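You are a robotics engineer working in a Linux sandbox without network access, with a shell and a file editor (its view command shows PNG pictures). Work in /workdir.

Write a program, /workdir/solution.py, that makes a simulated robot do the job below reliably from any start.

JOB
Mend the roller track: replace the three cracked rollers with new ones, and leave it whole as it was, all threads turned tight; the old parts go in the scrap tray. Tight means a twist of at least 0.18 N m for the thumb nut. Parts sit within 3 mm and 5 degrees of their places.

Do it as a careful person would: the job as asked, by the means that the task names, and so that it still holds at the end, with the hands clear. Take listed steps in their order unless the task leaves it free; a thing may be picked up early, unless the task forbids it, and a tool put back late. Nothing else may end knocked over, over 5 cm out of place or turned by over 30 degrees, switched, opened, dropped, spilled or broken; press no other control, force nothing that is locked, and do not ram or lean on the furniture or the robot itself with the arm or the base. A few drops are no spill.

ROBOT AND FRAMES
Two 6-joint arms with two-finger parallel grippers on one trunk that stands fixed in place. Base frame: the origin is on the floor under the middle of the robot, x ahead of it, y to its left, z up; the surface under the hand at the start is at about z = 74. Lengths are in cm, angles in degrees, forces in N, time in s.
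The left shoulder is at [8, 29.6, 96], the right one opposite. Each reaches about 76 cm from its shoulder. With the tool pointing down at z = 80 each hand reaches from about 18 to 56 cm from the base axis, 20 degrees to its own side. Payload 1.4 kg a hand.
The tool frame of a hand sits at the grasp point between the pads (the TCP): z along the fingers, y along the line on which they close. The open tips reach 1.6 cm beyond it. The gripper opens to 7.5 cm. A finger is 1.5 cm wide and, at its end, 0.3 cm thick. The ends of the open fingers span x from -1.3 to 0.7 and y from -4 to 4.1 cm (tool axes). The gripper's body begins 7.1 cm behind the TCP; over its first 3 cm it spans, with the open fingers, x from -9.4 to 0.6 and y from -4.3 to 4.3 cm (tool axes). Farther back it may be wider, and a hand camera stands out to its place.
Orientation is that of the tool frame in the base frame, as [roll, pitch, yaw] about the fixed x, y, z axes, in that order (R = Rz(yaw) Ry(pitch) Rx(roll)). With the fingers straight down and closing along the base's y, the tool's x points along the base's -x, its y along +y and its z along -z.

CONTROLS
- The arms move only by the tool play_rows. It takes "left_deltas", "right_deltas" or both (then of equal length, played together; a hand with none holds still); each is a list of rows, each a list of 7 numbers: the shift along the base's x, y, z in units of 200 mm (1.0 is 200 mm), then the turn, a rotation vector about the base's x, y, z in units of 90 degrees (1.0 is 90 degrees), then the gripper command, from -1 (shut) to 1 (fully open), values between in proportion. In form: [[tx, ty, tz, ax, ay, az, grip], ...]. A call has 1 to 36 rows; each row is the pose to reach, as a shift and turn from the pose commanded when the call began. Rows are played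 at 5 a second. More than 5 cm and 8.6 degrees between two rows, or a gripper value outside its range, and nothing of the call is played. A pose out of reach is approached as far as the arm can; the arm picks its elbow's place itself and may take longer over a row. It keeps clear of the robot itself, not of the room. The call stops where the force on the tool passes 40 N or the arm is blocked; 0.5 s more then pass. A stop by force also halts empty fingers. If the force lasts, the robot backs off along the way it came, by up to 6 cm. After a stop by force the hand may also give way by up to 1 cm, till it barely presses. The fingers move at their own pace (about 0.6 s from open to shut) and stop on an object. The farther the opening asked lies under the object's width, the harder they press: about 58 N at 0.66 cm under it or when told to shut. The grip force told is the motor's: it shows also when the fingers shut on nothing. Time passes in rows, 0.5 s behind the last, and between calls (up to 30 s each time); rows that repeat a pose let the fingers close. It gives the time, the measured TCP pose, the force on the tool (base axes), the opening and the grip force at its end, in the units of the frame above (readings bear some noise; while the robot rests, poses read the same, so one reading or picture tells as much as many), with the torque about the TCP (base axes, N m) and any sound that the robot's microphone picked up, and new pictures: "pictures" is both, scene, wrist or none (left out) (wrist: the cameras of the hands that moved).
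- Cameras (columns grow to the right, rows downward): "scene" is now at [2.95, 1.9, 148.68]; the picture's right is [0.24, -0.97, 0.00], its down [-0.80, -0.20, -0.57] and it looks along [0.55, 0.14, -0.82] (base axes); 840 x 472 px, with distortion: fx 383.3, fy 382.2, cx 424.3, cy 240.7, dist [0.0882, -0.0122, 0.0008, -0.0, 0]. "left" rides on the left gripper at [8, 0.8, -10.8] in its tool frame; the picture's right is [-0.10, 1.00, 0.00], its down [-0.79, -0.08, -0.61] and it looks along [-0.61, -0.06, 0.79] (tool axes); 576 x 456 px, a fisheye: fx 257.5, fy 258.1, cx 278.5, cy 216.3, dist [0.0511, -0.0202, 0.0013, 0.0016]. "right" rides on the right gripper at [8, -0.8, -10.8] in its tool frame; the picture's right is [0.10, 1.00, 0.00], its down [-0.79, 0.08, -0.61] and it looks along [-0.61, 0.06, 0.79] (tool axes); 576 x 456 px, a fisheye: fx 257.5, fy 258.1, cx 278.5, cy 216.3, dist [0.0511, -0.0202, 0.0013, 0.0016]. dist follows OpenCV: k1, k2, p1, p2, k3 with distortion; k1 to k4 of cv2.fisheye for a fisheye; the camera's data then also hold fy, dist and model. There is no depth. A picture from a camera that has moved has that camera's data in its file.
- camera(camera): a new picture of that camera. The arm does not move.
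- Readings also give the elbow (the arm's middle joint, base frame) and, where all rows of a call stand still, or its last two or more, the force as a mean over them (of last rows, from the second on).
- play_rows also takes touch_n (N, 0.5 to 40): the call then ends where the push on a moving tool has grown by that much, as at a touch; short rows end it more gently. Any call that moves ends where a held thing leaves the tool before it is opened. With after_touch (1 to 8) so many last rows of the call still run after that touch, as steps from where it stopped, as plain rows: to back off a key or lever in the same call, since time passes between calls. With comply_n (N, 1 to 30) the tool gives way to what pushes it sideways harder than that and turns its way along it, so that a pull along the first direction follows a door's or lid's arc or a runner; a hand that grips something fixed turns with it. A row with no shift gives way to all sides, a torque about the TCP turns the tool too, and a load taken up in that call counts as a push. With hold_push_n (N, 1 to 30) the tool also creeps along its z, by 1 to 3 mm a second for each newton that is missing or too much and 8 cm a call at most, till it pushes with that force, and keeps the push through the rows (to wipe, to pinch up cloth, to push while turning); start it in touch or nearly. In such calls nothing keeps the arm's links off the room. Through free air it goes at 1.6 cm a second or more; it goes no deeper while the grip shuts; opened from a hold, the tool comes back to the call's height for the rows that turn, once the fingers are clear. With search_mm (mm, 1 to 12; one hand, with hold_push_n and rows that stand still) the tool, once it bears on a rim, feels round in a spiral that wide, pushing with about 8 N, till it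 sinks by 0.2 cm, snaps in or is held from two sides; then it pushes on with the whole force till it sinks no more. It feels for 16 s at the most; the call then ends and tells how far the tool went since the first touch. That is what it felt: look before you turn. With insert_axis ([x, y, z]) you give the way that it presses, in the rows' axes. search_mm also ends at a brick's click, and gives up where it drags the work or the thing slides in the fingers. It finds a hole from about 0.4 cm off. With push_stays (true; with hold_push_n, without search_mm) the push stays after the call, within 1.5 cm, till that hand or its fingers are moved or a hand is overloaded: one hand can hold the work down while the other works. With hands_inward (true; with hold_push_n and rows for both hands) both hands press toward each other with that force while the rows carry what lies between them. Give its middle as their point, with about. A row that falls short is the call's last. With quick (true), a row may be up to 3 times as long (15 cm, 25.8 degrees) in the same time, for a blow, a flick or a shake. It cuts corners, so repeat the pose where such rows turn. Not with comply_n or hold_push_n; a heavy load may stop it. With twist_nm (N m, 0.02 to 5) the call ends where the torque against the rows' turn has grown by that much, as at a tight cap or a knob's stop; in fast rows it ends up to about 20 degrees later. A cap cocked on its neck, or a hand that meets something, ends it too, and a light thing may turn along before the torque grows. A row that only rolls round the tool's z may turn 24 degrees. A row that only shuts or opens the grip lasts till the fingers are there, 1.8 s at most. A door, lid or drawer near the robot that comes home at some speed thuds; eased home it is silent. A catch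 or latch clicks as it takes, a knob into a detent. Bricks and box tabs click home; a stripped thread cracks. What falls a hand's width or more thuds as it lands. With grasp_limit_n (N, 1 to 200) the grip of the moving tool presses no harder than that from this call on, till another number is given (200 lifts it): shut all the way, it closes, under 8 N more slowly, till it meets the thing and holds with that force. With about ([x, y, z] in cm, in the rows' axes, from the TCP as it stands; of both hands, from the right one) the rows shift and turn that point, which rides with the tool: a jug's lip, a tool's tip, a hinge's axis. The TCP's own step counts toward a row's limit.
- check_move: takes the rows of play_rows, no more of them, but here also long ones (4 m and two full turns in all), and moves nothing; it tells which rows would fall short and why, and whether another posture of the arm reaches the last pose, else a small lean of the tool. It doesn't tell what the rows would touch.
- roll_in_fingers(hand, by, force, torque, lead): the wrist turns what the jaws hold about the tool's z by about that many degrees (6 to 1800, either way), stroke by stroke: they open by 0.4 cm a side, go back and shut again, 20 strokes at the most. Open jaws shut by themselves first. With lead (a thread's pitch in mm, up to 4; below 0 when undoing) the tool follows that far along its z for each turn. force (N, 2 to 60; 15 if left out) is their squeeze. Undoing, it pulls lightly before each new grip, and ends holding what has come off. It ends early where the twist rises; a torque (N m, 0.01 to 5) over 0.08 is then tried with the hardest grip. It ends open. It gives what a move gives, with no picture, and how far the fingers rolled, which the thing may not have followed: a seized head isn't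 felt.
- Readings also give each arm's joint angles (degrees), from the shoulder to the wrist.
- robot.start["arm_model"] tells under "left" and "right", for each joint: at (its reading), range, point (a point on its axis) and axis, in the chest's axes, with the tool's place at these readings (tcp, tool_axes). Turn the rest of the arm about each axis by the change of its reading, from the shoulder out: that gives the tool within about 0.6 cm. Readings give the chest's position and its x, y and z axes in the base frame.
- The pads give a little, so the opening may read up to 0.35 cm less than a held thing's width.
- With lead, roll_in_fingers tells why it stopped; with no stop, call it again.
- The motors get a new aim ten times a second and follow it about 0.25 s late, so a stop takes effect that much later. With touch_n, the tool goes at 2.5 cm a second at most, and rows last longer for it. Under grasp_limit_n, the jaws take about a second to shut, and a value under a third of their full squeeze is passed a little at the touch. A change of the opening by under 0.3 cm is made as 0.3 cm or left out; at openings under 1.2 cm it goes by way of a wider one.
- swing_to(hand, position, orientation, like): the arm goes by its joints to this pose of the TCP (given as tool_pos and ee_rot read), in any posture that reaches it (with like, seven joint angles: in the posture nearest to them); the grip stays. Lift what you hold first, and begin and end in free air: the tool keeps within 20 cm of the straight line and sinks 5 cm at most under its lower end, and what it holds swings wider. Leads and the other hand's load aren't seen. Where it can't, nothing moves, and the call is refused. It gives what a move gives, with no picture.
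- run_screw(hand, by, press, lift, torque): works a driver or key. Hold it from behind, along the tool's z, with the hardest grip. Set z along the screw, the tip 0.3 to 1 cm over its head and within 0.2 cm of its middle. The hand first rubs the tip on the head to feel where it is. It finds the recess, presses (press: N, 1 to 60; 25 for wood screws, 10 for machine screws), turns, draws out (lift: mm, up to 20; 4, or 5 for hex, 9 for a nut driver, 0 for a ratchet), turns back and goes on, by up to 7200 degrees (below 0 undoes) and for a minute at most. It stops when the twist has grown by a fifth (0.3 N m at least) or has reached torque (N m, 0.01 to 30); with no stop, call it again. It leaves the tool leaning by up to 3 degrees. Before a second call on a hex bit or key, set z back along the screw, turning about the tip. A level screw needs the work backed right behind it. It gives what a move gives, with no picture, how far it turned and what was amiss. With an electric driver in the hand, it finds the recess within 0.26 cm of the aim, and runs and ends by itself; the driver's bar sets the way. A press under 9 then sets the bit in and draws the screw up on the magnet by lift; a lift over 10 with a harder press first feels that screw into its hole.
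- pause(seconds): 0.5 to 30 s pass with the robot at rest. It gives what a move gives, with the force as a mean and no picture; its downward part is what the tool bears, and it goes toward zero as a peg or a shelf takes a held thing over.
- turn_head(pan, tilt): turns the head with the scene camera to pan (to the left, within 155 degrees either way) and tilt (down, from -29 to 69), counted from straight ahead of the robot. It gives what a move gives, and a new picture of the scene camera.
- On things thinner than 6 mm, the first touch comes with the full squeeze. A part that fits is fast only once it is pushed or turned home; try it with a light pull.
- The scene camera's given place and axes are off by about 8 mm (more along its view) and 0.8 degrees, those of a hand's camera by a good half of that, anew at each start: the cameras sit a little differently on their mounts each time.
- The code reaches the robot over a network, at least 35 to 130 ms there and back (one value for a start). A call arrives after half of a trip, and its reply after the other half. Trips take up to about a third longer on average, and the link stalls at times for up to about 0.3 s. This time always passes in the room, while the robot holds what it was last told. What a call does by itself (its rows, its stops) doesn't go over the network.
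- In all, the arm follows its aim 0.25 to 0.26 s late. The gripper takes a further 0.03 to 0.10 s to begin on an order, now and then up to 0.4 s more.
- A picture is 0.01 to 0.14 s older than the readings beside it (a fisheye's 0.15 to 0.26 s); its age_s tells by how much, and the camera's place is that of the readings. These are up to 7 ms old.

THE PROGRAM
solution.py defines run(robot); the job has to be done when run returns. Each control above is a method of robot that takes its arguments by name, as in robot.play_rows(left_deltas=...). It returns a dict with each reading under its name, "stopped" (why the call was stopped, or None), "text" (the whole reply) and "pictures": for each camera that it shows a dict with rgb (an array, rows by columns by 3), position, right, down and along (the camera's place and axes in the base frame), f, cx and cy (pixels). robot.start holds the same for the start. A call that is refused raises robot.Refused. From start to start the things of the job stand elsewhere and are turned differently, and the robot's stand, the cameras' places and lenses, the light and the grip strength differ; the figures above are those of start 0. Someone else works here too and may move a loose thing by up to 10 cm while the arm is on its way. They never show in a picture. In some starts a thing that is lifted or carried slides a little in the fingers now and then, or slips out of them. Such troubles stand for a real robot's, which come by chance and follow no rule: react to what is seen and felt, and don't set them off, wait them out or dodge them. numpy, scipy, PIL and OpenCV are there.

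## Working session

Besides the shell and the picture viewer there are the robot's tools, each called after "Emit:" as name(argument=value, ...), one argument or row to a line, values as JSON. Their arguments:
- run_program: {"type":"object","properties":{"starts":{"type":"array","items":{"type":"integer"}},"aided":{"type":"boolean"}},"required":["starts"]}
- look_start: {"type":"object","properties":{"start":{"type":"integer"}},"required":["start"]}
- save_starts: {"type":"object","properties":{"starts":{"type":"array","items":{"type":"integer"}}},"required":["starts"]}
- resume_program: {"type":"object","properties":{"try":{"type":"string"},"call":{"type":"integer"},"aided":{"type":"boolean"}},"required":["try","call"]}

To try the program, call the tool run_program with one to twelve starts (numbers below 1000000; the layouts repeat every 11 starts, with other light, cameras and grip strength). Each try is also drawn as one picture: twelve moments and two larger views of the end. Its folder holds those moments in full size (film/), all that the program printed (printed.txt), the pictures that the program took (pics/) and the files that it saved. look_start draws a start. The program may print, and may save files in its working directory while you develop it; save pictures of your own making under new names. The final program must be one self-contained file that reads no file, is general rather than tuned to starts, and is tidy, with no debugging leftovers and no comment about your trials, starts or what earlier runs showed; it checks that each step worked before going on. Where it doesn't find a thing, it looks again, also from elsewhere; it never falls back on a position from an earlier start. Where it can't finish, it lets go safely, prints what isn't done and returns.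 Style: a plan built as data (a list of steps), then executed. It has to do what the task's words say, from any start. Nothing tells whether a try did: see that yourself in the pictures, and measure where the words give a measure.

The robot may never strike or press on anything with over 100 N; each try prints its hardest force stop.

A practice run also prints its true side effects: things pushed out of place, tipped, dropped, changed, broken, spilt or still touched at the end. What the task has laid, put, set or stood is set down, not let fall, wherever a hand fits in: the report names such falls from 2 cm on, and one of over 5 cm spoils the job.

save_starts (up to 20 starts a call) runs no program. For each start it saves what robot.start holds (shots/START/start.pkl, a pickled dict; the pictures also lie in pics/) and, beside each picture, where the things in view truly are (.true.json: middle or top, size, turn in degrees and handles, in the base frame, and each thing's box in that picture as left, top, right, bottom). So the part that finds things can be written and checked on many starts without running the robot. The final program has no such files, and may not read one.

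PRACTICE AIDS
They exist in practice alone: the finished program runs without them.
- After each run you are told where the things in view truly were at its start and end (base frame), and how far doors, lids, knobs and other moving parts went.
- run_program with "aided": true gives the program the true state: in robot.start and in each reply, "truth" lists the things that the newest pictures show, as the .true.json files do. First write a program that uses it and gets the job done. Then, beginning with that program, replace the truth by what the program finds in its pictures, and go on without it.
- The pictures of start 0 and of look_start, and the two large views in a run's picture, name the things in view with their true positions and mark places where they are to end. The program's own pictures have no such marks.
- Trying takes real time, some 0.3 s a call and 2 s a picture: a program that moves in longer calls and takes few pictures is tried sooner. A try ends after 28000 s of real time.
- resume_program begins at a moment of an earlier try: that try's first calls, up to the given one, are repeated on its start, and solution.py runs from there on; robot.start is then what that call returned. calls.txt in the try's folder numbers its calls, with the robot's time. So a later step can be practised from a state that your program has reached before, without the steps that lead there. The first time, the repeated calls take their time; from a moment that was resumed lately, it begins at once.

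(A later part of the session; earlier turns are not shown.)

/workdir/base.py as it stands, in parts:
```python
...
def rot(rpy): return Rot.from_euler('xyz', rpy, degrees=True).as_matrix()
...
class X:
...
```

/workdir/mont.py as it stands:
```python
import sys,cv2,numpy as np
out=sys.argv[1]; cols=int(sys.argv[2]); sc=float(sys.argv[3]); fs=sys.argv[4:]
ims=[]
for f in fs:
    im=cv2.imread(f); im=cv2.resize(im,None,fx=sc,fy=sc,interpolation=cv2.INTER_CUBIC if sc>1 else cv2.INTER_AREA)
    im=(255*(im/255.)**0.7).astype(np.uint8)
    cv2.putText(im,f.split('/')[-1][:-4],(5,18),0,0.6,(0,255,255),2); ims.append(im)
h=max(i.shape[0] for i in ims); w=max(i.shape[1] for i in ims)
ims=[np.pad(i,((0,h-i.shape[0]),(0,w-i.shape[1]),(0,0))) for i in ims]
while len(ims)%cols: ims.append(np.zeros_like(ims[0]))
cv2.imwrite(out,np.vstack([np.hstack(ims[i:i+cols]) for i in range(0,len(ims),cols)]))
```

```bash
cd /workdir; ls runs/003_start5/pics | grep png | tr '\n' ' '; P=runs/003_start5/pics; python3 mont.py tmp/a.png 3 1 $(ls $P/*left.png | sed -n 2,6p) $(ls $P/*right.png | sed -n 2,2p)
```

```text
000_left.png 000_right.png 000_scene.png 004_left.png 004_right.png 005_left.png 005_right.png 006_left.png 006_right.png 007_left.png 007_right.png 009_left.png 009_right.png 013_scene.png 015_left.png 018_left.png 020_left.png 023_left.png 025_left.png 028_left.png 031_left.png 033_left.png 036_left.png 038_left.png 041_left.png 043_left.png 046_left.png 048_left.png 
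```

View /workdir/tmp/a.png

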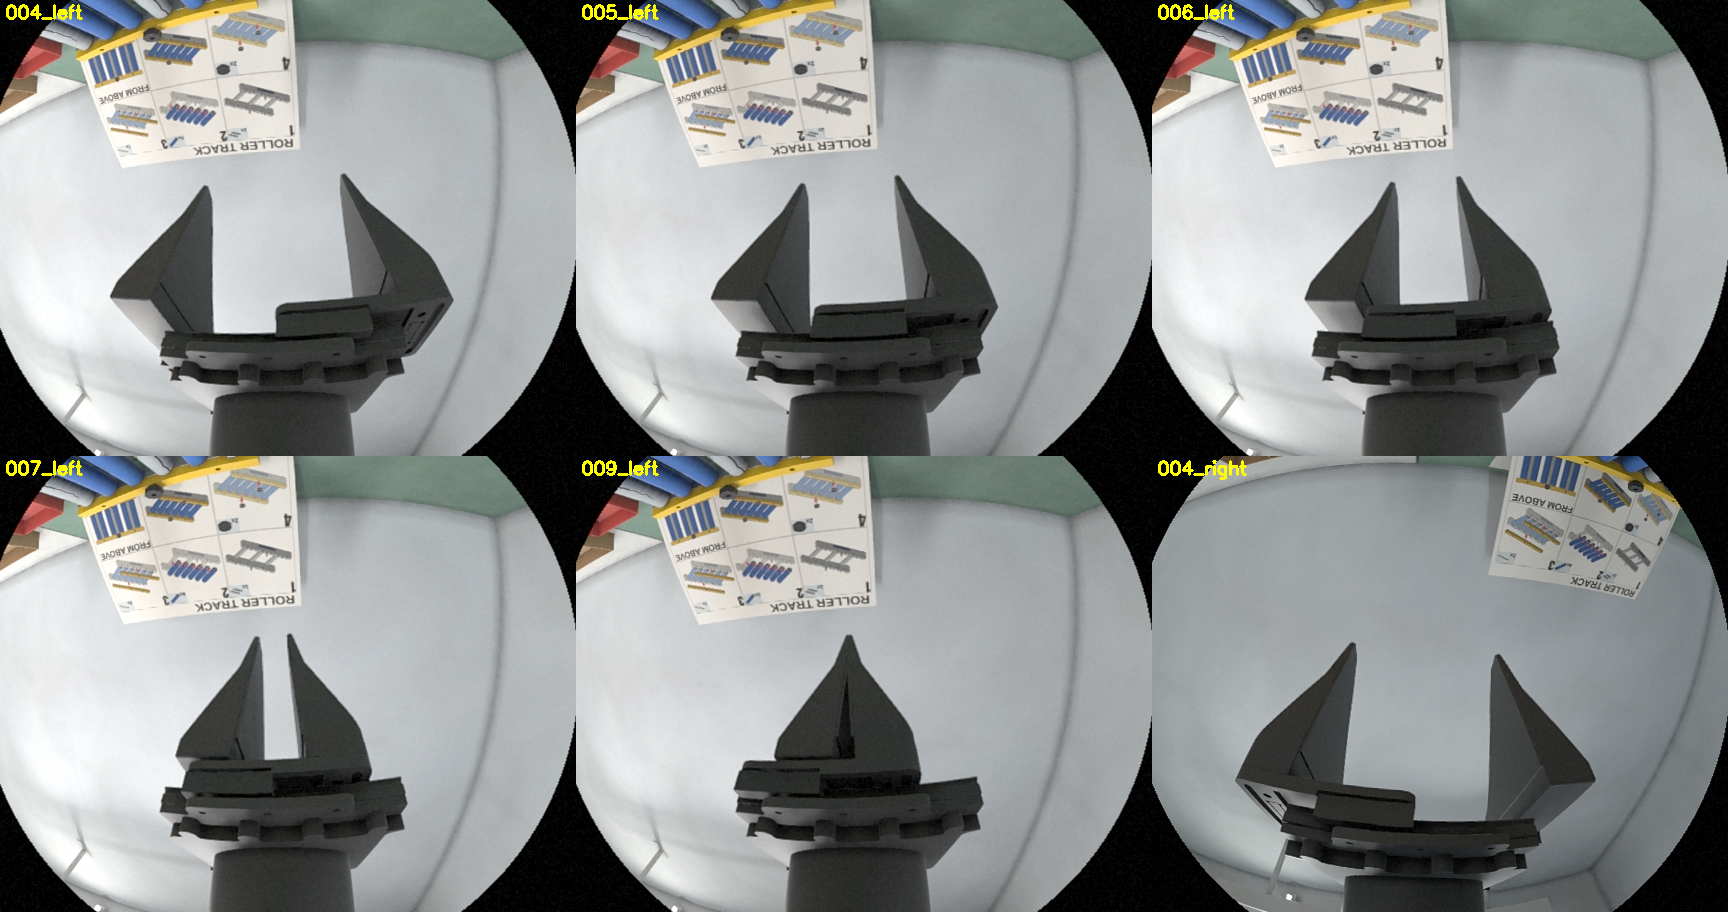

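```bash
cd /workdir; cat > fingerfit.py <<'EOF'
import numpy as np, cv2, pickle, glob
from scipy.optimize import least_squares
from scipy.spatial.transform import Rotation as Rot
from base import rot
def proj(p,X):
    r=np.hypot(X[:,0],X[:,1])+1e-9; th=np.arctan2(r,X[:,2]); k=p['dist']; t2=th*th
    d=th*(1+t2*(k[0]+t2*(k[1]+t2*(k[2]+t2*k[3]))))/r
    return np.c_[p['f']*d*X[:,0]+p['cx'],p['fy']*d*X[:,1]+p['cy']]
data=[]; cams={}
for f in sorted(glob.glob('runs/003_*/log.pkl')):
    L=pickle.load(open(f,'rb'))
    for t,r in L:
        if t=='grip':
            for h in ('left','right'):
                p=r['pictures'][h]; R=rot(r[h+'_ee_rot']); 
                Rc=R.T@np.c_[p['right'],p['down'],p['along']]; pc=R.T@(p['position']-np.array(r[h+'_tool_pos']))
                cams.setdefault(h,[]).append((pc,Rot.from_matrix(Rc).as_rotvec()))
                if r[h+'_gripper_width']>1: data.append((f+h,h,r[h+'_gripper_width'],p))
nom={h:(np.mean([c[0] for c in v],0),Rot.from_rotvec([c[1] for c in v]).mean().as_matrix()) for h,v in cams.items()}
print(nom, sorted(set(d[2] for d in data)))
ids=sorted(set(d[0] for d in data))
# features: tip and base corner per finger from the silhouette
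def feats(p):
    g=cv2.GaussianBlur(p['rgb'].astype(np.float32).mean(2),(0,0),.7); G=cv2.resize(g,None,fx=4,fy=4,interpolation=cv2.INTER_CUBIC)
    bg=cv2.GaussianBlur(cv2.dilate(g,np.ones((13,13))),(0,0),2); fg=cv2.GaussianBlur(cv2.erode(g,np.ones((13,13))),(0,0),2)
    th=np.median(g[172:180,200:380])*.62
    m=(G<th).astype(np.uint8); m[:160*4]=0; m[:,:80*4]=0; m[:,490*4:]=0
    n,l=cv2.connectedComponents(m); m=(l==l[430*4,288*4]).astype(np.uint8)
    c=max(cv2.findContours(m,cv2.RETR_EXTERNAL,cv2.CHAIN_APPROX_NONE)[0],key=len)[:,0]
    return (c+.5)/4-.5
if __name__=='__main__':
    key,h,w,p=data[0]
    c=feats(p); a=cv2.approxPolyDP((c*4).astype(np.int32),3,True)[:,0]/4
    print(key,w,a.tolist())
    for key,h,w,p in data:
        if key!=data[0][0]: continue
        c=feats(p); a=cv2.approxPolyDP((c*4).astype(np.int32),5,True)[:,0]/4
        print(w,[q for q in a.tolist() if q[1]<335])
EOF
python3 fingerfit.py
```

```text
{'left': (array([  7.91984523,   0.72821481, -10.82830649]), array([[-9.75361184e-02, -7.86882788e-01, -6.09345701e-01],
       [ 9.95231979e-01, -7.70455036e-02, -5.98105203e-02],
       [ 1.16522609e-04, -6.12274014e-01,  7.90645634e-01]])), 'right': (array([  7.99044073,  -0.77939211, -10.79706499]), array([[ 9.73760616e-02, -7.86911420e-01, -6.09334326e-01],
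       [ 9.95247628e-01,  7.71440171e-02,  5.94218720e-02],
       [ 2.46748000e-04, -6.12224810e-01,  7.90683705e-01]]))} [1.48, 1.5, 1.51, 1.52, 3.39, 3.4, 4.99, 5.0, 5.01, 7.49, 7.5, 7.51]
runs/003_start10/log.pklleft 7.51 [[354.5, 174.75], [350.0, 176.25], [349.0, 193.75], [363.75, 312.0], [361.5, 313.75], [301.75, 319.25], [291.25, 322.25], [288.25, 324.25], [287.0, 326.75], [287.0, 338.0], [288.5, 350.25], [287.25, 351.75], [223.75, 352.75], [218.25, 352.25], [216.5, 350.75], [214.75, 340.25], [213.5, 307.25], [213.0, 207.0], [209.0, 189.25], [207.0, 187.5], [204.5, 187.25], [202.25, 189.0], [181.5, 218.5], [132.25, 269.25], [110.0, 295.0], [103.75, 308.5], [105.0, 312.0], [146.5, 316.25], [173.0, 347.25], [163.75, 349.0], [163.75, 355.25], [162.0, 357.5], [160.25, 363.75], [161.0, 368.25], [159.0, 376.75], [183.25, 382.0], [181.75, 386.0], [174.0, 387.5], [171.75, 402.25], [181.5, 403.25], [182.5, 402.5], [180.75, 401.0], [181.0, 399.75], [186.0, 399.5], [194.75, 401.25], [205.75, 406.0], [231.75, 408.75], [234.75, 410.0], [230.75, 414.75], [222.5, 416.5], [219.25, 418.75], [218.0, 427.5], [213.25, 426.75], [213.5, 428.5], [218.0, 430.0], [216.5, 455.25], [367.0, 455.25], [363.5, 425.25], [380.25, 414.75], [403.75, 397.0], [425.0, 390.0], [421.75, 373.0], [457.75, 334.5], [475.5, 312.5], [476.0, 310.0], [454.5, 269.25], [449.0, 262.0], [427.5, 242.25], [380.0, 203.75]]
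7.51 [[354.5, 174.75], [350.0, 176.25], [349.0, 193.75], [363.75, 312.0], [361.5, 313.75], [301.75, 319.25], [291.25, 322.25], [287.0, 326.75], [213.5, 307.25], [213.0, 207.0], [209.0, 189.25], [207.0, 187.5], [202.25, 189.0], [181.5, 218.5], [132.25, 269.25], [110.0, 295.0], [103.75, 308.5], [105.0, 312.0], [146.5, 316.25], [457.75, 334.5], [475.5, 312.5], [476.0, 310.0], [449.0, 262.0], [380.0, 203.75]]
5.0 [[331.0, 176.25], [326.25, 178.25], [326.75, 198.0], [339.75, 315.75], [251.25, 322.5], [245.0, 327.75], [234.5, 203.75], [231.25, 187.25], [228.25, 184.75], [225.0, 186.0], [205.75, 217.5], [139.0, 292.25], [130.5, 311.5], [132.0, 314.75], [175.25, 318.75], [176.5, 329.5], [444.25, 320.5], [441.75, 311.75], [426.5, 278.0], [420.25, 268.25], [352.75, 205.5]]
3.4 [[315.5, 177.5], [311.25, 179.25], [312.0, 198.5], [324.75, 317.0], [295.5, 320.0], [251.5, 320.75], [248.75, 199.75], [245.75, 185.25], [243.0, 183.25], [239.75, 185.0], [222.25, 216.75], [157.0, 294.0], [150.0, 314.5], [151.75, 316.25], [186.0, 319.75], [185.0, 322.5], [179.25, 323.0], [179.75, 326.75], [183.75, 328.0], [186.0, 334.25], [421.75, 323.5], [404.75, 280.0], [386.5, 257.25], [335.0, 207.5]]
1.52 [[297.0, 178.75], [293.25, 179.75], [307.0, 318.0], [275.75, 321.0], [269.0, 319.75], [266.0, 200.0], [263.75, 183.75], [259.5, 181.75], [243.0, 215.5], [180.0, 297.0], [175.5, 316.25], [192.0, 320.5], [189.25, 324.0], [392.5, 329.25], [375.5, 279.25], [365.0, 265.0], [313.75, 209.75]]
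```

```bash
cd /workdir; cat > fingerfit2.py <<'EOF'
from fingerfit import *
from scipy.spatial import cKDTree
np.set_printoptions(precision=3,suppress=True,linewidth=160)
for h in cams: print(h,np.array([c[0] for c in cams[h]])[::5])
nom['left']=(nom['right'][0]*[1,-1,1],nom['left'][1])
# +y finger, y measured from the pad face
outer=np.array([[0.8,3.5,-6.0],[0.8,2.9,-4.9],[0.7,2.0,-3.6],[.6,1.2,-2.2],[.4,.7,-.8],[0.3,.5,.3],[.2,.3,1.6]])
inner=np.array([[.2,0,1.6],[-1.,0,1.3],[-2.5,0.,-2.],[-4.,0.,-5.5]])
cont=[]
for key,h,w,p in data:
    c=feats(p); cs=cv2.GaussianBlur(c.astype(np.float64),(1,15),3); t=np.roll(cs,-4,0)-np.roll(cs,4,0); n=np.c_[t[:,1],-t[:,0]]; n/=np.linalg.norm(n,axis=1)[:,None]+1e-9
    cont.append((cs,n,cKDTree(cs)))
def tocam(h,x,P):
    pc,Rc=nom[h]; R=Rc@Rot.from_rotvec(x[3:]).as_matrix(); return (P-pc-x[:3])@R
def samples(V,k=6):
    s=(np.arange(k)+.5)/k; return np.vstack([V[i]+s[:,None]*(V[i+1]-V[i]) for i in range(len(V)-1)])
# corner features
def corners(c):
    out=[]
    mid=c[(c[:,1]<200)][:,0]; mid=(mid.min()+mid.max())/2
    for sg in (-1,1):
        s=c[((c[:,0]-mid)*sg>0)&(c[:,1]<335)]
        top=s[s[:,1]<s[:,1].min()+2.0]; tip=np.array([top[:,0].mean(),s[:,1].min()])
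        u=(s[:,0]*sg-.35*s[:,1]*0); k=np.argmax(u); out.append((tip,s[k]))
    return out
F=[corners(c[0]) for c in cont]
def res(x):
    tip,cor=x[:3],x[3:6]; r=[]
    X=x[6:].reshape(-1,6)
    for (key,h,w,p),f in zip(data,F):
        for sg,(t,c) in zip((-1,1),f):
            P=np.array([tip,cor])+[0,w/2,0]; P[:,1]*=sg
            u=proj(p,tocam(h,X[ids.index(key)],P))
            r+=list((u[0]-t)/.3)+(list((u[1]-c)/1.) if w>7 or (w>4 and sg*(1 if h=='left' else -1)<0) else [0,0])
    return np.r_[r,(X[:,:3]/.28).ravel(),(X[:,3:]/np.radians(.3)).ravel()]
x0=np.r_[.5,.15,1.6,.8,3.5,-6,np.zeros(6*len(ids))]
o=least_squares(res,x0,loss='soft_l1'); print(o.x[:6],np.sqrt(np.mean(o.fun**2)))
X=o.x[6:].reshape(-1,6); print(np.c_[X[:,:3],np.degrees(X[:,3:])])
pickle.dump((X,ids,nom),open('tmp/ff.pkl','wb'))
def res2(x):
    O=x[:21].reshape(-1,3); I=x[21:33].reshape(-1,3); X=x[33:].reshape(-1,6); r=[]
    for (key,h,w,p),(cs,n,tree),f in zip(data,cont,F):
        for sg,(t,c) in zip((-1,1),f):
            P=np.vstack([samples(O),samples(I[1:]),[(O[-1]+I[0])/2],O[:1]])+[0,w/2,0]; P[:,1]*=sg
            u=proj(p,tocam(h,X[ids.index(key)],P)); k=tree.query(u)[1]
            d=np.sum((u-cs[k])*n[k],1)[:-2]/.5
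            if w<3: d[36:]=0
            r+=list(d)+list((u[-2]-t)/.3)+(list((u[-1]-c)/1.) if w>7 else [0,0])
    return np.r_[r,(X[:,:3]/.28).ravel(),(X[:,3:]/np.radians(.3)).ravel(),(O-O0).ravel()/1,(I-I0).ravel()/1,(O[-1]-I[0]-[0,.3,0])/.02]
def lift(uv,z):
    key,h,w,p=data[0]
    f=lambda a: proj(p,tocam(h,X[0],np.array([[a[0],-a[1]-w/2,z]])))[0]-uv
    a=least_squares(f,[0,1.]).x; return [a[0],a[1],z]
O0=np.array([lift(uv,z) for uv,z in [((103.8,308.5),o.x[5]),((110,295),o.x[5]+.6),((132,269),-3.9),((157,244),-2.3),((181.5,218.5),-.6),((192,204),.5),((203,188),1.6)]])
I0=np.array([lift(uv,z) for uv,z in [((208,188),1.6),((213,207),1.5),((213.3,257),-1),((213.5,307),-4)]])
print(O0,I0)
o=least_squares(res2,np.r_[O0.ravel(),I0.ravel(),X.ravel()],loss='soft_l1',max_nfev=25)
print(o.x[:33].reshape(-1,3),np.sqrt(np.mean(o.fun**2))); X=o.x[33:].reshape(-1,6); print(np.c_[X[:,:3],np.degrees(X[:,3:])])
EOF
time python3 fingerfit2.py | tail -n +5
```

```text
       [ 2.46748000e-04, -6.12224810e-01,  7.90683705e-01]]))} [1.48, 1.5, 1.51, 1.52, 3.39, 3.4, 4.99, 5.0, 5.01, 7.49, 7.5, 7.51]
left [[  7.913   0.693 -10.842]
 [  7.961   0.707 -10.865]
 [  7.971   0.7   -10.91 ]
 [  7.873   0.766 -10.701]]
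right [[  7.993  -0.764 -10.818]
 [  7.994  -0.789 -10.753]
 [  7.99   -0.78  -10.818]
 [  7.976  -0.789 -10.758]]
[ 0.976  0.164  1.069  0.557  2.873 -6.399] 26.459279067937278
[[-0.419 -0.056  0.28  -0.015 -0.268 -0.084]
 [-0.094  0.118  0.551  0.057  0.278  0.159]
 [ 0.809  0.154 -0.316 -0.09  -0.209 -0.287]
 [ 0.043  0.177 -0.054 -0.043  0.116 -0.109]
 [-0.083  0.266 -0.552 -0.01  -0.17  -0.111]
 [ 0.123  0.247  0.486  0.088  0.381  0.099]
 [-0.772 -0.005  0.098 -0.124 -0.045 -0.254]
 [ 0.505  0.239 -1.066 -0.009  0.105 -0.016]]
[[ 0.704  2.771 -6.399]
 [ 0.764  2.716 -5.799]
 [ 0.153  2.839 -3.9  ]
 [ 0.134  2.127 -2.3  ]
 [ 0.263  1.295 -0.6  ]
 [ 0.363  0.989  0.5  ]
 [ 0.646  0.55   1.6  ]] [[ 0.612  0.258  1.6  ]
 [-0.637  0.254  1.5  ]
 [-2.228  0.145 -1.   ]
 [-2.579 -0.324 -4.   ]]
[[ 1.008  2.407 -6.632]
 [ 0.88   2.364 -5.425]
 [ 0.823  2.249 -4.992]
 [ 0.883  0.888 -1.874]
 [ 0.877  0.752 -1.504]
 [ 0.898  0.439  0.186]
 [ 0.894  0.271  1.112]
 [ 0.909  0.059  1.13 ]
 [-0.393  0.027  0.968]
 [-1.85   0.057 -0.604]
 [-3.989  0.22  -2.908]] 7.879894159733259
[[-0.497 -0.102  0.323  0.038 -0.06  -0.078]
 [-0.145  0.055  0.603 -0.039  0.506  0.296]
 [ 0.662  0.016 -0.297  0.273  0.318 -0.025]
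 [-0.032  0.229 -0.002 -0.04  -0.113 -0.054]
 [-0.159  0.32  -0.474 -0.055 -0.351 -0.214]
 [ 0.097  0.243  0.514 -0.022  0.356  0.257]
 [-0.806 -0.126  0.128 -0.211  0.51  -0.211]
 [ 0.426  0.244 -1.01  -0.009  0.062  0.08 ]]
real	0m14.784s
user	0m19.535s
sys	0m0.267s
```

```bash
cd /workdir; mkdir -p src; cat > src/a_geometry.py <<'EOF'
import cv2
import numpy as np
from scipy.spatial.transform import Rotation


# ---------------------------------------------------------------- rigid motions (cm, degrees)

def pose(xyz=(0, 0, 0), turn=(0, 0, 0)):
    """4x4 pose from a place and a rotation vector."""
    T = np.eye(4)
    T[:3, :3] = cv2.Rodrigues(np.radians(np.asarray(turn, float)))[0]
    T[:3, 3] = xyz
    return T


def inv(T):
    out = np.eye(4)
    out[:3, :3] = T[:3, :3].T
    out[:3, 3] = -T[:3, :3].T @ T[:3, 3]
    return out


def apply(T, points):
    return np.asarray(points, float) @ T[:3, :3].T + T[:3, 3]


def turn_of(T):
    return Rotation.from_matrix(T[:3, :3]).as_rotvec(degrees=True)


def twist_of(T):
    return np.r_[T[:3, 3], turn_of(T)]


def yaw_of(T):
    return np.degrees(np.arctan2(T[1, 0], T[0, 0]))


def flat(x, y, z, yaw=0.0):
    return pose((x, y, z), (0, 0, yaw))


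def unit(v):
    return v / (np.linalg.norm(v, axis=-1, keepdims=True) + 1e-12)


def hand_pose(xyz, yaw=0.0, lean=0.0):
    """Tool pose: fingers down, leant forward by lean, closing across the direction yaw."""
    return flat(*xyz, yaw) @ pose(turn=(0, 180 - lean, 0))

EOF
cat > src/b_vision.py <<'EOF'

# ---------------------------------------------------------------- pictures

class View:
    """One picture with its lens, its colour measures and the pixels that may be used."""

    def __init__(self, picture):
        self.lens = picture
        self.read = np.eye(4)
        self.read[:3, :3] = Rotation.from_matrix(
            np.c_[picture["right"], picture["down"], picture["along"]]).as_matrix()
        self.read[:3, 3] = picture["position"]
        self.fisheye = picture.get("model") == "fisheye"
        rgb = picture["rgb"].astype(np.float32)
        self.size = rgb.shape[1::-1]
        lit = cv2.blur(rgb.sum(2), (9, 9)) > 24
        self.rgb = cv2.GaussianBlur(rgb * np.float32(70 / rgb[lit].mean()), (0, 0), 0.7)
        r, g, b = cv2.split(self.rgb)
        self.sharp = {"yellow": (r + g) / 2 - b, "blue": b - (r + g) / 2, "red": r - g,
                      "light": (r + g + b) / 3, "dark": -(r + g + b) / 3}
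        r, g, b = cv2.split(cv2.GaussianBlur(self.rgb, (0, 0), 1.0))
        total = r + g + b + 30
        self.tint = {"yellow": np.clip(((np.minimum(r, 1.1 * g) - b) / total - 0.08) / 0.12, 0, 1),
                     "blue": np.clip(((b - np.maximum(r, 0.9 * g)) / total - 0.07) / 0.1, 0, 1),
                     "red": np.clip(((r - np.maximum(1.5 * g, b)) / total - 0.02) / 0.1, 0, 1)}
        self.free = np.ones(rgb.shape[:2], np.uint8)
        if self.fisheye:
            v, u = np.indices(self.free.shape)
            self.free[np.hypot(u - picture["cx"], v - picture["cy"]) > 1.08 * picture["f"]] = 0

    def project(self, X):
        """Pixels of points given in the camera's frame."""
        k = self.lens["dist"]
        x, y, z = X[..., 0], X[..., 1], X[..., 2]
        if self.fisheye:
            r = np.hypot(x, y) + 1e-9
            t = np.arctan2(r, z)
            t2 = t * t
            s = t * (1 + t2 * (k[0] + t2 * (k[1] + t2 * (k[2] + t2 * k[3])))) / r
            x, y = s * x, s * y
        else:
            x, y = x / np.maximum(z, 1e-3), y / np.maximum(z, 1e-3)
            r2 = np.minimum(x * x + y * y, 3.5)
            s = 1 + r2 * (k[0] + r2 * (k[1] + r2 * k[4]))
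            x, y = (s * x + 2 * k[2] * x * y + k[3] * (r2 + 2 * x * x),
                    s * y + 2 * k[3] * x * y + k[2] * (r2 + 2 * y * y))
        return np.stack([self.lens["f"] * x + self.lens["cx"],
                         self.lens.get("fy", self.lens["f"]) * y + self.lens["cy"]], -1)

    @staticmethod
    def sample(image, uv, mode=cv2.INTER_LINEAR):
        uv = np.asarray(uv, np.float32)
        if uv.size == 0:
            return np.zeros(uv.shape[:-1] + image.shape[2:], image.dtype)
        out = cv2.remap(image, uv.reshape(len(uv), -1, 2), None, mode)
        return out.reshape(uv.shape[:-1] + image.shape[2:])

    def usable(self, uv):
        return self.sample(self.free, uv, cv2.INTER_NEAREST) > 0

    def find_edges(self, uv, normal, colours, reach):
        """Distance along each outward normal to where that colour ends, and how clear it is."""
        steps = np.arange(-reach - 1.5, reach + 1.6, 0.5)
        tangent = normal[:, ::-1] * [1, -1]
        grid = (uv[:, None, None] + steps[None, :, None, None] * normal[:, None, None]
                + np.array([-1.5, 0, 1.5])[None, None, :, None] * tangent[:, None, None])
        level = np.zeros(grid.shape[:2])
        for colour in set(colours):
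            pick = colours == colour
            by_tint = reach > 3 and colour in self.tint
            image = 40 * self.tint[colour] if by_tint else self.sharp[colour]
            level[pick] = self.sample(image, grid[pick]).mean(2)
        free = self.usable(grid[:, :, 1])
        fall = np.where(free[:, :-4] & free[:, 4:], level[:, :-4] - level[:, 4:], 0)
        at = steps[2:-2]
        k = np.argmax(fall[:, 1:-1] * np.exp(-0.35 * (at[1:-1] / reach) ** 2), 1) + 1
        rows = np.arange(len(k))
        a, b, c = fall[rows, k - 1], fall[rows, k], fall[rows, k + 1]
        peak = (b >= 0.97 * np.maximum(a, c)) & (np.minimum(a, c) > 0)
        shift = np.clip(0.5 * (a - c) / np.minimum(a - 2 * b + c, -1e-6), -1, 1)
        return at[k] + 0.5 * shift, np.clip((b - 3) / 10, 0, 1) * peak


# ---------------------------------------------------------------- shapes

class Box:
    def __init__(self, centre, size, colour=None, weight=1.0):
        self.centre, self.half = np.array(centre, float), np.array(size, float) / 2
        self.colour, self.weight = colour, weight

    def outline(self, eye, gap):
        """Points on the outline seen from eye, the outline's direction and the way inward."""
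        eye, out = eye - self.centre, []
        for a, b, c in ((0, 1, 2), (1, 2, 0), (2, 0, 1)):
            for sb, sc in ((1, 1), (1, -1), (-1, 1), (-1, -1)):
                if (sb * eye[b] > self.half[b]) == (sc * eye[c] > self.half[c]):
                    continue
                n = max(2, int(2 * self.half[a] / (gap if self.half[a] > 2 else gap / 2)))
                row = np.zeros((n, 3, 3))
                row[:, 0, a] = np.linspace(-1, 1, n + 2)[1:-1] * self.half[a]
                row[:, 0, b], row[:, 0, c] = sb * self.half[b], sc * self.half[c]
                row[:, 0] += self.centre
                row[:, 1, a] = 1
                row[:, 2, b], row[:, 2, c] = -sb, -sc
                out.append(row)
        return np.concatenate(out) if out else np.zeros((0, 3, 3))

    def hides(self, eye, points):
        d = points - eye
        d = np.where(np.abs(d) < 1e-9, 1e-9, d)
        a, b = (self.centre - self.half - eye) / d, (self.centre + self.half - eye) / d
        enter, leave = np.minimum(a, b).max(1), np.maximum(a, b).min(1)
        return (enter < leave) & (enter < 0.995) & (leave > 0)


class Cylinder:
    """ends: the weight of the end circles in a fit; a length of nought makes a disc."""

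    def __init__(self, centre, axis, radius, length, colour=None, weight=1.0, ends=True):
        self.centre, self.radius, self.half = np.array(centre, float), radius, length / 2
        self.axes = np.roll(np.eye(3), -axis, 0)
        self.colour, self.weight, self.ends = colour, weight, ends

    def outline(self, eye, gap):
        e = self.axes @ (eye - self.centre)
        away, facing, out = np.hypot(e[1], e[2]), np.arctan2(e[2], e[1]), []
        spread = np.arccos(min(1.0, self.radius / away)) if self.half > 0 else 0.0

        def add(along, angle, straight):
            along, angle = np.broadcast_arrays(along, angle)
            c, s, zero = np.cos(angle), np.sin(angle), np.zeros(len(angle))
            point = np.c_[along, self.radius * c, self.radius * s]
            way = np.c_[zero + 1, zero, zero] if straight else np.c_[zero, -s, c]
            inward = np.c_[zero if straight else -np.sign(along), -c, -s]
            out.append(np.stack([point, way, inward], 1))

        if spread > 0:
            n = max(2, int(2 * self.half / gap))
            for side in (-1, 1):
                add(np.linspace(-1, 1, n + 2)[1:-1] * self.half, facing + side * spread, True)
        if self.ends:
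            n = max(12, int(4 * np.pi * self.radius / gap))
            angle = (np.arange(n) + 0.5) / n * 2 * np.pi - np.pi
            for end in ((-1, 1) if self.half > 0 else (np.sign(e[0]),)):
                seen = end * e[0] > self.half
                keep = np.abs(angle) > spread if seen else np.abs(angle) < spread
                add(end * self.half, facing + angle[keep], False)
        if not out:
            return np.zeros((0, 3, 3))
        rows = np.concatenate(out) @ self.axes
        rows[:, 0] += self.centre
        return rows

    def hides(self, eye, points):
        e, d = self.axes @ (eye - self.centre), (points - eye) @ self.axes.T
        a = d[:, 1] ** 2 + d[:, 2] ** 2 + 1e-12
        b = d[:, 1] * e[1] + d[:, 2] * e[2]
        root = b * b - a * (e[1] ** 2 + e[2] ** 2 - self.radius ** 2)
        s = np.sqrt(np.maximum(root, 0))
        along = np.where(np.abs(d[:, 0]) < 1e-9, 1e-9, d[:, 0])
        u, v = (-self.half - e[0]) / along, (self.half - e[0]) / along
        enter = np.maximum((-b - s) / a, np.minimum(u, v))
        leave = np.minimum((-b + s) / a, np.maximum(u, v))
        return (root > 0) & (enter < leave) & (enter < 0.995) & (leave > 0)


class Line:
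    """A fixed edge from a to b, with its colour on the side that inward points to."""

    def __init__(self, a, b, inward, colour, weight=1.0):
        self.a, self.b, self.inward = np.array(a, float), np.array(b, float), np.array(inward, float)
        self.colour, self.weight = colour, weight

    def outline(self, eye, gap):
        n = max(2, int(np.linalg.norm(self.b - self.a) / gap))
        points = self.a + ((np.arange(n) + 0.5) / n)[:, None] * (self.b - self.a)
        return np.stack(np.broadcast_arrays(points, unit(self.b - self.a), self.inward), 1)

    def hides(self, eye, points):
        return np.zeros(len(points), bool)


# ---------------------------------------------------------------- fitting shapes to a picture

class Fit:
    """Pose of a set of shapes in the camera's frame, found from their edges in one picture.

    guess and spread (cm and degrees along the shapes' axes, or a covariance) say what is known
    beforehand; others are (shapes, pose) pairs that may stand in front.
    """

    def __init__(self, view, shapes, guess, spread, others=(), reaches=(12, 8, 5, 3, 2.5, 2),
                 gap=0.5, begin=None):
        self.view, self.shapes, self.others, self.gap = view, shapes, others, gap
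        self.T = guess if begin is None else begin
        spread = np.asarray(spread, float)
        known = np.linalg.inv(spread if spread.ndim == 2 else np.diag(spread ** 2))
        self.info, self.share, self.count = np.zeros((6, 6)), 0.0, 0
        for reach in reaches:
            points, uv, normal, colours, weight = self.edges()
            if len(points) < 6:
                break
            offset, clear = view.find_edges(uv, normal, colours, reach)
            target = uv + offset[:, None] * normal
            for scale in (0.6, 0.35, 0.25):
                miss, slope = self.misses(points, normal, target)
                w = weight * clear / (1 + (miss / max(scale * reach, 0.6)) ** 2) ** 2
                self.info = slope.T @ (slope * w[:, None]) / (1.0 + reach / 4) ** 2
                pull = slope.T @ (w * miss) / (1.0 + reach / 4) ** 2
                step = np.linalg.solve(self.info + known, pull - known @ twist_of(inv(guess) @ self.T))
                self.T = self.T @ pose(step[:3], step[3:])
            good = (np.abs(miss) < 1.2) & (clear > 0.15)
            self.count, self.share = int(good.sum()), float(weight @ good / weight.sum())
            self.last = uv, normal, miss, clear, colours, points
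        self.covariance = np.linalg.inv(self.info + known)

    def edges(self):
        eye = inv(self.T)[:3, 3]
        drawn = [(s, s.outline(eye, self.gap)) for s in self.shapes if s.colour]
        rows = np.concatenate([r for _, r in drawn])
        owner = np.concatenate([np.full(len(r), k) for k, (_, r) in enumerate(drawn)])
        points, way, inward = rows[:, 0], rows[:, 1], rows[:, 2]
        across = unit(np.cross(way, points - eye))
        across *= -np.sign(np.sum(across * inward, 1))[:, None]
        uv = self.view.project(apply(self.T, points))
        keep = self.view.usable(uv)
        margin = across * np.linalg.norm(points - eye, axis=1)[:, None] * 0.008
        for shapes, T in ((self.shapes, self.T), *self.others):
            to = inv(T) @ self.T
            probes = apply(to, np.vstack([points + margin, points - margin]))
            for shape in shapes:
                own = np.array([s is shape and shapes is self.shapes for s, _ in drawn])[owner]
                keep &= own | ~shape.hides(apply(to, eye), probes).reshape(2, -1).any(0)
        points, uv, way, across, owner = (a[keep] for a in (points, uv, way, across, owner))
        normal = unit(self.view.project(apply(self.T, points + 0.05 * way)) - uv)[:, ::-1] * [1, -1]
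        outward = self.view.project(apply(self.T, points + 0.05 * across)) - uv
        normal *= np.sign(np.sum(normal * outward, 1))[:, None]
        return (points, uv, normal, np.array([s.colour for s, _ in drawn])[owner],
                np.array([s.weight for s, _ in drawn])[owner])

    def misses(self, points, normal, target):
        uv = self.view.project(apply(self.T, points))
        moved = [self.view.project(apply(self.T @ pose(d[:3], d[3:]), points)) for d in 1e-3 * np.eye(6)]
        return (np.sum((target - uv) * normal, 1),
                np.stack([np.sum((m - uv) * normal, 1) for m in moved], 1) / 1e-3)

EOF
cat > dev.py <<'EOF'
import glob,pickle,sys,json
for _f in ['a_geometry','b_vision']: exec(open(f'/workdir/src/{_f}.py').read())
np.set_printoptions(precision=2,suppress=True,linewidth=170)
def toolpose(r,h):
    T=np.eye(4); T[:3,:3]=Rotation.from_euler('xyz',r[h+'_ee_rot'],degrees=True).as_matrix(); T[:3,3]=r[h+'_tool_pos']; return T
def draw(view,fits,s=2,crop=None):
    im=(255*np.clip(view.lens['rgb']/max(120,np.percentile(view.lens['rgb'],99.5)),0,1)**.7).astype(np.uint8)[:,:,::-1]
    im=cv2.resize(np.ascontiguousarray(im),None,fx=s,fy=s,interpolation=cv2.INTER_CUBIC)
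    for c in cv2.findContours(cv2.resize(view.free,None,fx=s,fy=s,interpolation=0),cv2.RETR_LIST,cv2.CHAIN_APPROX_NONE)[0]: im[c[:,0,1],c[:,0,0]]=(160,160,0)
    for f in fits:
        if not hasattr(f,'last'): continue
        uv,n,miss,clear,col,P=f.last; uv=view.project(apply(f.T,P))
        for p,m,c in zip(uv,miss,clear):
            cv2.circle(im,tuple(np.round(((p+.5)*s-.5)*4).astype(int)),4,(0,255,0) if abs(m)<1.2 and c>.15 else (0,0,255) if c>.15 else (255,0,255),-1,cv2.LINE_AA,2)
    if crop: x,y,w,h=crop; im=im[int(y*s):int((y+h)*s),int(x*s):int((x+w)*s)]
    return im
def tile(ims,cols,out='/workdir/tmp/a.png'):
    h=max(i.shape[0] for i in ims); w=max(i.shape[1] for i in ims)
    ims=[np.pad(i,((0,h-i.shape[0]),(0,w-i.shape[1]),(0,0))) for i in ims]
    while len(ims)%cols: ims.append(np.zeros_like(ims[0]))
    cv2.imwrite(out,np.vstack([np.hstack(ims[i:i+cols]) for i in range(0,len(ims),cols)]))
EOF
cat > t1.py <<'EOF'
from dev import *
import time
def track():
    S=[]
    for sx in (-1,1):
        S+=[Box((8.7*sx,0,5.4),(2,32.4,1.6),'yellow'),Box((8.7*sx,0,2.3),(2,32.4,4.6)),Cylinder((8.7*sx,0,7.3),2,1.45,.8)]
    for k,y in enumerate((13,7.8,2.6,-2.6,-7.8,-13)):
        S.append(Cylinder((0,y,4),0,1.6,15,'light' if k in (0,2,5) else 'blue',.3 if k in (0,2,5) else 1,ends=False))
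    return S
out={}
for st in (5,3,10,6):
  L=pickle.load(open(f'runs/003_start{st}/log.pkl','rb')); ims=[]; res=[]
  t=[t for t in json.load(open(f'shots/{st}/pics/000_scene.true.json'))['things'] if t['name']=='track frame'][0]
  W=flat(*t['centre'][:2],74,t['yaw']+90); E=np.eye(4); print(st)
  for tag,r in L:
    if tag=='rel' and 'left' in r['pictures']:
        v=View(r['pictures']['left'])
        cv2.fillPoly(v.free,[np.array([[205,180],[222,200],[225,325],[280,300],[345,295],[335,165],[355,165],[480,300],[480,456],[95,456],[95,300]])],0)
        g=inv(v.read)@W; t0=time.time()
        fs=[Fit(v,track(),g,[3,3,3,8,8,8],reaches=(25,20,15,10,6,4,3,2.5,2),begin=pose(turn=d)@g) for d in [(0,0,0),(3,0,0),(-3,0,0),(6,0,0),(-6,0,0),(0,4,0),(0,-4,0)]]
        f=max(fs,key=lambda f:f.count); C=W@inv(f.T); Tt=toolpose(r,'left'); true=C@inv(v.read)@Tt
        print(f.count,round(f.share,2),true[:3,3]-Tt[:3,3],turn_of(true@inv(Tt)),np.sqrt(np.diag(f.covariance)),r['left_joint angles'],round(time.time()-t0,1))
        ims.append(draw(v,[f],1.5,(0,0,576,340))); res.append((r,C,v.read))
  out[st]=res
  if st==5: tile([ims[i] for i in (0,1,2,7,12,13)],2)
pickle.dump(out,open('tmp/poses.pkl','wb'))
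EOF
OMP_NUM_THREADS=1 python3 t1.py | head -30
```

```text
5
399 0.92 [0.46 0.34 0.11] [-0.41 -0.8   1.03] [0.04 0.02 0.04 0.34 0.22 0.17] [22.3, 40.5, 0.0, 62.4, 72.5, 92.2, 26.5] 0.3
312 0.92 [0.51 0.26 0.02] [-0.5  -0.74  0.82] [0.03 0.02 0.03 0.21 0.2  0.12] [20.9, 51.3, 0.0, 60.7, 68.2, 89.7, 24.9] 0.3
374 0.92 [0.16 0.46 0.08] [-0.19 -0.88  0.81] [0.03 0.01 0.03 0.18 0.19 0.11] [17.8, 43.5, 0.0, 74.5, 62.0, 89.8, 72.0] 0.3
304 0.9 [0.56 0.43 0.02] [-0.54 -0.79  1.06] [0.03 0.02 0.03 0.22 0.19 0.12] [21.0, 50.9, 0.0, 61.1, 68.2, 89.9, 25.1] 0.3
352 0.94 [ 0.49 -0.11 -0.04] [-0.36 -0.51  1.05] [0.03 0.02 0.03 0.23 0.23 0.11] [26.4, 50.9, 0.0, 61.7, 67.8, 90.3, -29.8] 0.3
305 0.9 [0.48 0.26 0.01] [-0.45 -0.68  0.73] [0.03 0.02 0.03 0.22 0.19 0.12] [20.9, 50.7, 0.0, 61.2, 68.1, 90.1, 25.1] 0.3
376 0.91 [0.31 0.42 0.29] [-0.93 -0.68  0.56] [0.03 0.02 0.02 0.17 0.14 0.17] [25.7, 29.4, 0.0, 98.4, 29.9, 102.3, 27.1] 0.3
375 0.96 [0.23 0.39 0.18] [-0.78 -0.47  0.43] [0.03 0.02 0.02 0.11 0.12 0.11] [36.8, 50.2, 0.0, 63.0, 38.6, 112.1, 35.1] 0.3
473 0.95 [0.16 0.25 0.39] [-0.9  -0.63  0.26] [0.03 0.01 0.02 0.11 0.12 0.09] [20.6, 30.3, 0.0, 98.1, 19.5, 104.0, 20.5] 0.3
381 0.88 [0.22 0.29 0.49] [-0.99 -0.72  0.36] [0.03 0.02 0.02 0.11 0.13 0.12] [6.4, 23.6, 0.0, 108.2, 13.5, 95.7, 8.4] 0.3
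469 0.95 [0.23 0.38 0.41] [-0.97 -0.68  0.41] [0.03 0.01 0.02 0.11 0.12 0.09] [20.5, 30.3, 0.0, 97.5, 20.1, 103.8, 20.5] 0.4
492 0.94 [0.31 0.19 0.27] [-0.79 -0.78  0.43] [0.02 0.01 0.02 0.13 0.13 0.07] [18.3, 41.1, 0.0, 75.8, 44.5, 97.5, 21.2] 0.3
290 0.93 [0.25 0.39 0.37] [-0.96 -0.59  0.35] [0.05 0.03 0.02 0.23 0.13 0.45] [32.4, 17.2, 0.0, 122.3, 11.2, 110.2, 31.2] 0.3
372 0.94 [0.4  0.36 0.42] [-0.61 -0.86  0.89] [0.07 0.07 0.06 0.19 0.2  0.15] [-4.0, 21.4, 0.0, 101.1, 47.4, 90.0, 0.2] 0.3
3
381 0.91 [-0.45  0.26 -0.13] [1.28 0.27 1.03] [0.04 0.02 0.04 0.36 0.22 0.19] [15.9, 32.0, 0.0, 76.3, 67.0, 92.2, 22.0] 0.3
279 0.86 [-0.46  0.09 -0.09] [1.44 0.57 0.72] [0.03 0.02 0.04 0.24 0.24 0.14] [14.7, 42.4, 0.0, 76.0, 61.4, 90.2, 20.6] 0.3
371 0.9 [-0.32 -0.22 -0.16] [1.12 0.76 0.91] [0.03 0.01 0.03 0.19 0.19 0.11] [10.8, 36.4, 0.0, 86.2, 57.0, 89.8, 66.9] 0.3
277 0.85 [-0.36  0.27 -0.07] [1.36 0.49 1.01] [0.03 0.02 0.04 0.24 0.24 0.14] [14.5, 42.9, 0.0, 75.5, 61.9, 89.9, 20.3] 0.3
354 0.93 [-0.14  0.66 -0.04] [ 1.56 -0.17  1.06] [0.04 0.02 0.03 0.25 0.23 0.11] [20.2, 41.6, 0.0, 77.9, 60.6, 90.1, -33.8] 0.3
276 0.87 [-0.45  0.1  -0.11] [1.44 0.63 0.69] [0.03 0.02 0.04 0.24 0.23 0.14] [14.6, 42.5, 0.0, 76.1, 61.4, 90.3, 20.5] 0.3
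333 0.89 [-0.46  0.32 -0.32] [0.89 0.41 1.27] [0.04 0.02 0.02 0.18 0.15 0.19] [18.4, 22.4, 0.0, 108.9, 25.7, 99.8, 22.5] 0.3
368 0.92 [-0.3   0.36 -0.46] [1.11 0.35 1.36] [0.03 0.02 0.02 0.11 0.12 0.11] [31.7, 39.9, 0.0, 81.3, 30.1, 110.7, 32.6] 0.3
453 0.92 [-0.52  0.07 -0.45] [0.79 0.61 1.25] [0.03 0.01 0.02 0.11 0.12 0.1 ] [13.4, 23.9, 0.0, 107.8, 15.0, 100.9, 16.2] 0.4
393 0.93 [-0.63  0.08 -0.41] [0.48 0.85 1.6 ] [0.03 0.02 0.02 0.11 0.13 0.12] [-2.4, 19.3, 0.0, 115.0, 10.4, 91.9, 2.9] 0.3
447 0.9 [-0.52  0.28 -0.39] [0.74 0.59 1.45] [0.03 0.01 0.02 0.11 0.12 0.1 ] [13.3, 23.9, 0.0, 107.9, 15.0, 100.8, 16.0] 0.3
461 0.93 [-0.55  0.11 -0.27] [0.96 0.56 1.03] [0.02 0.01 0.02 0.13 0.14 0.08] [11.3, 34.3, 0.0, 87.2, 39.4, 95.7, 16.3] 0.3
267 0.93 [-0.38  0.32 -0.4 ] [0.91 0.46 1.42] [0.06 0.03 0.02 0.23 0.13 0.5 ] [24.9, 9.7, 0.0, 132.1, 7.3, 107.0, 26.1] 0.3
329 0.93 [-0.81 -0.04  0.02] [0.83 0.91 1.12] [0.07 0.06 0.06 0.19 0.23 0.17] [-13.2, 18.9, 0.0, 104.6, 46.9, 88.5, -7.4] 0.3
```

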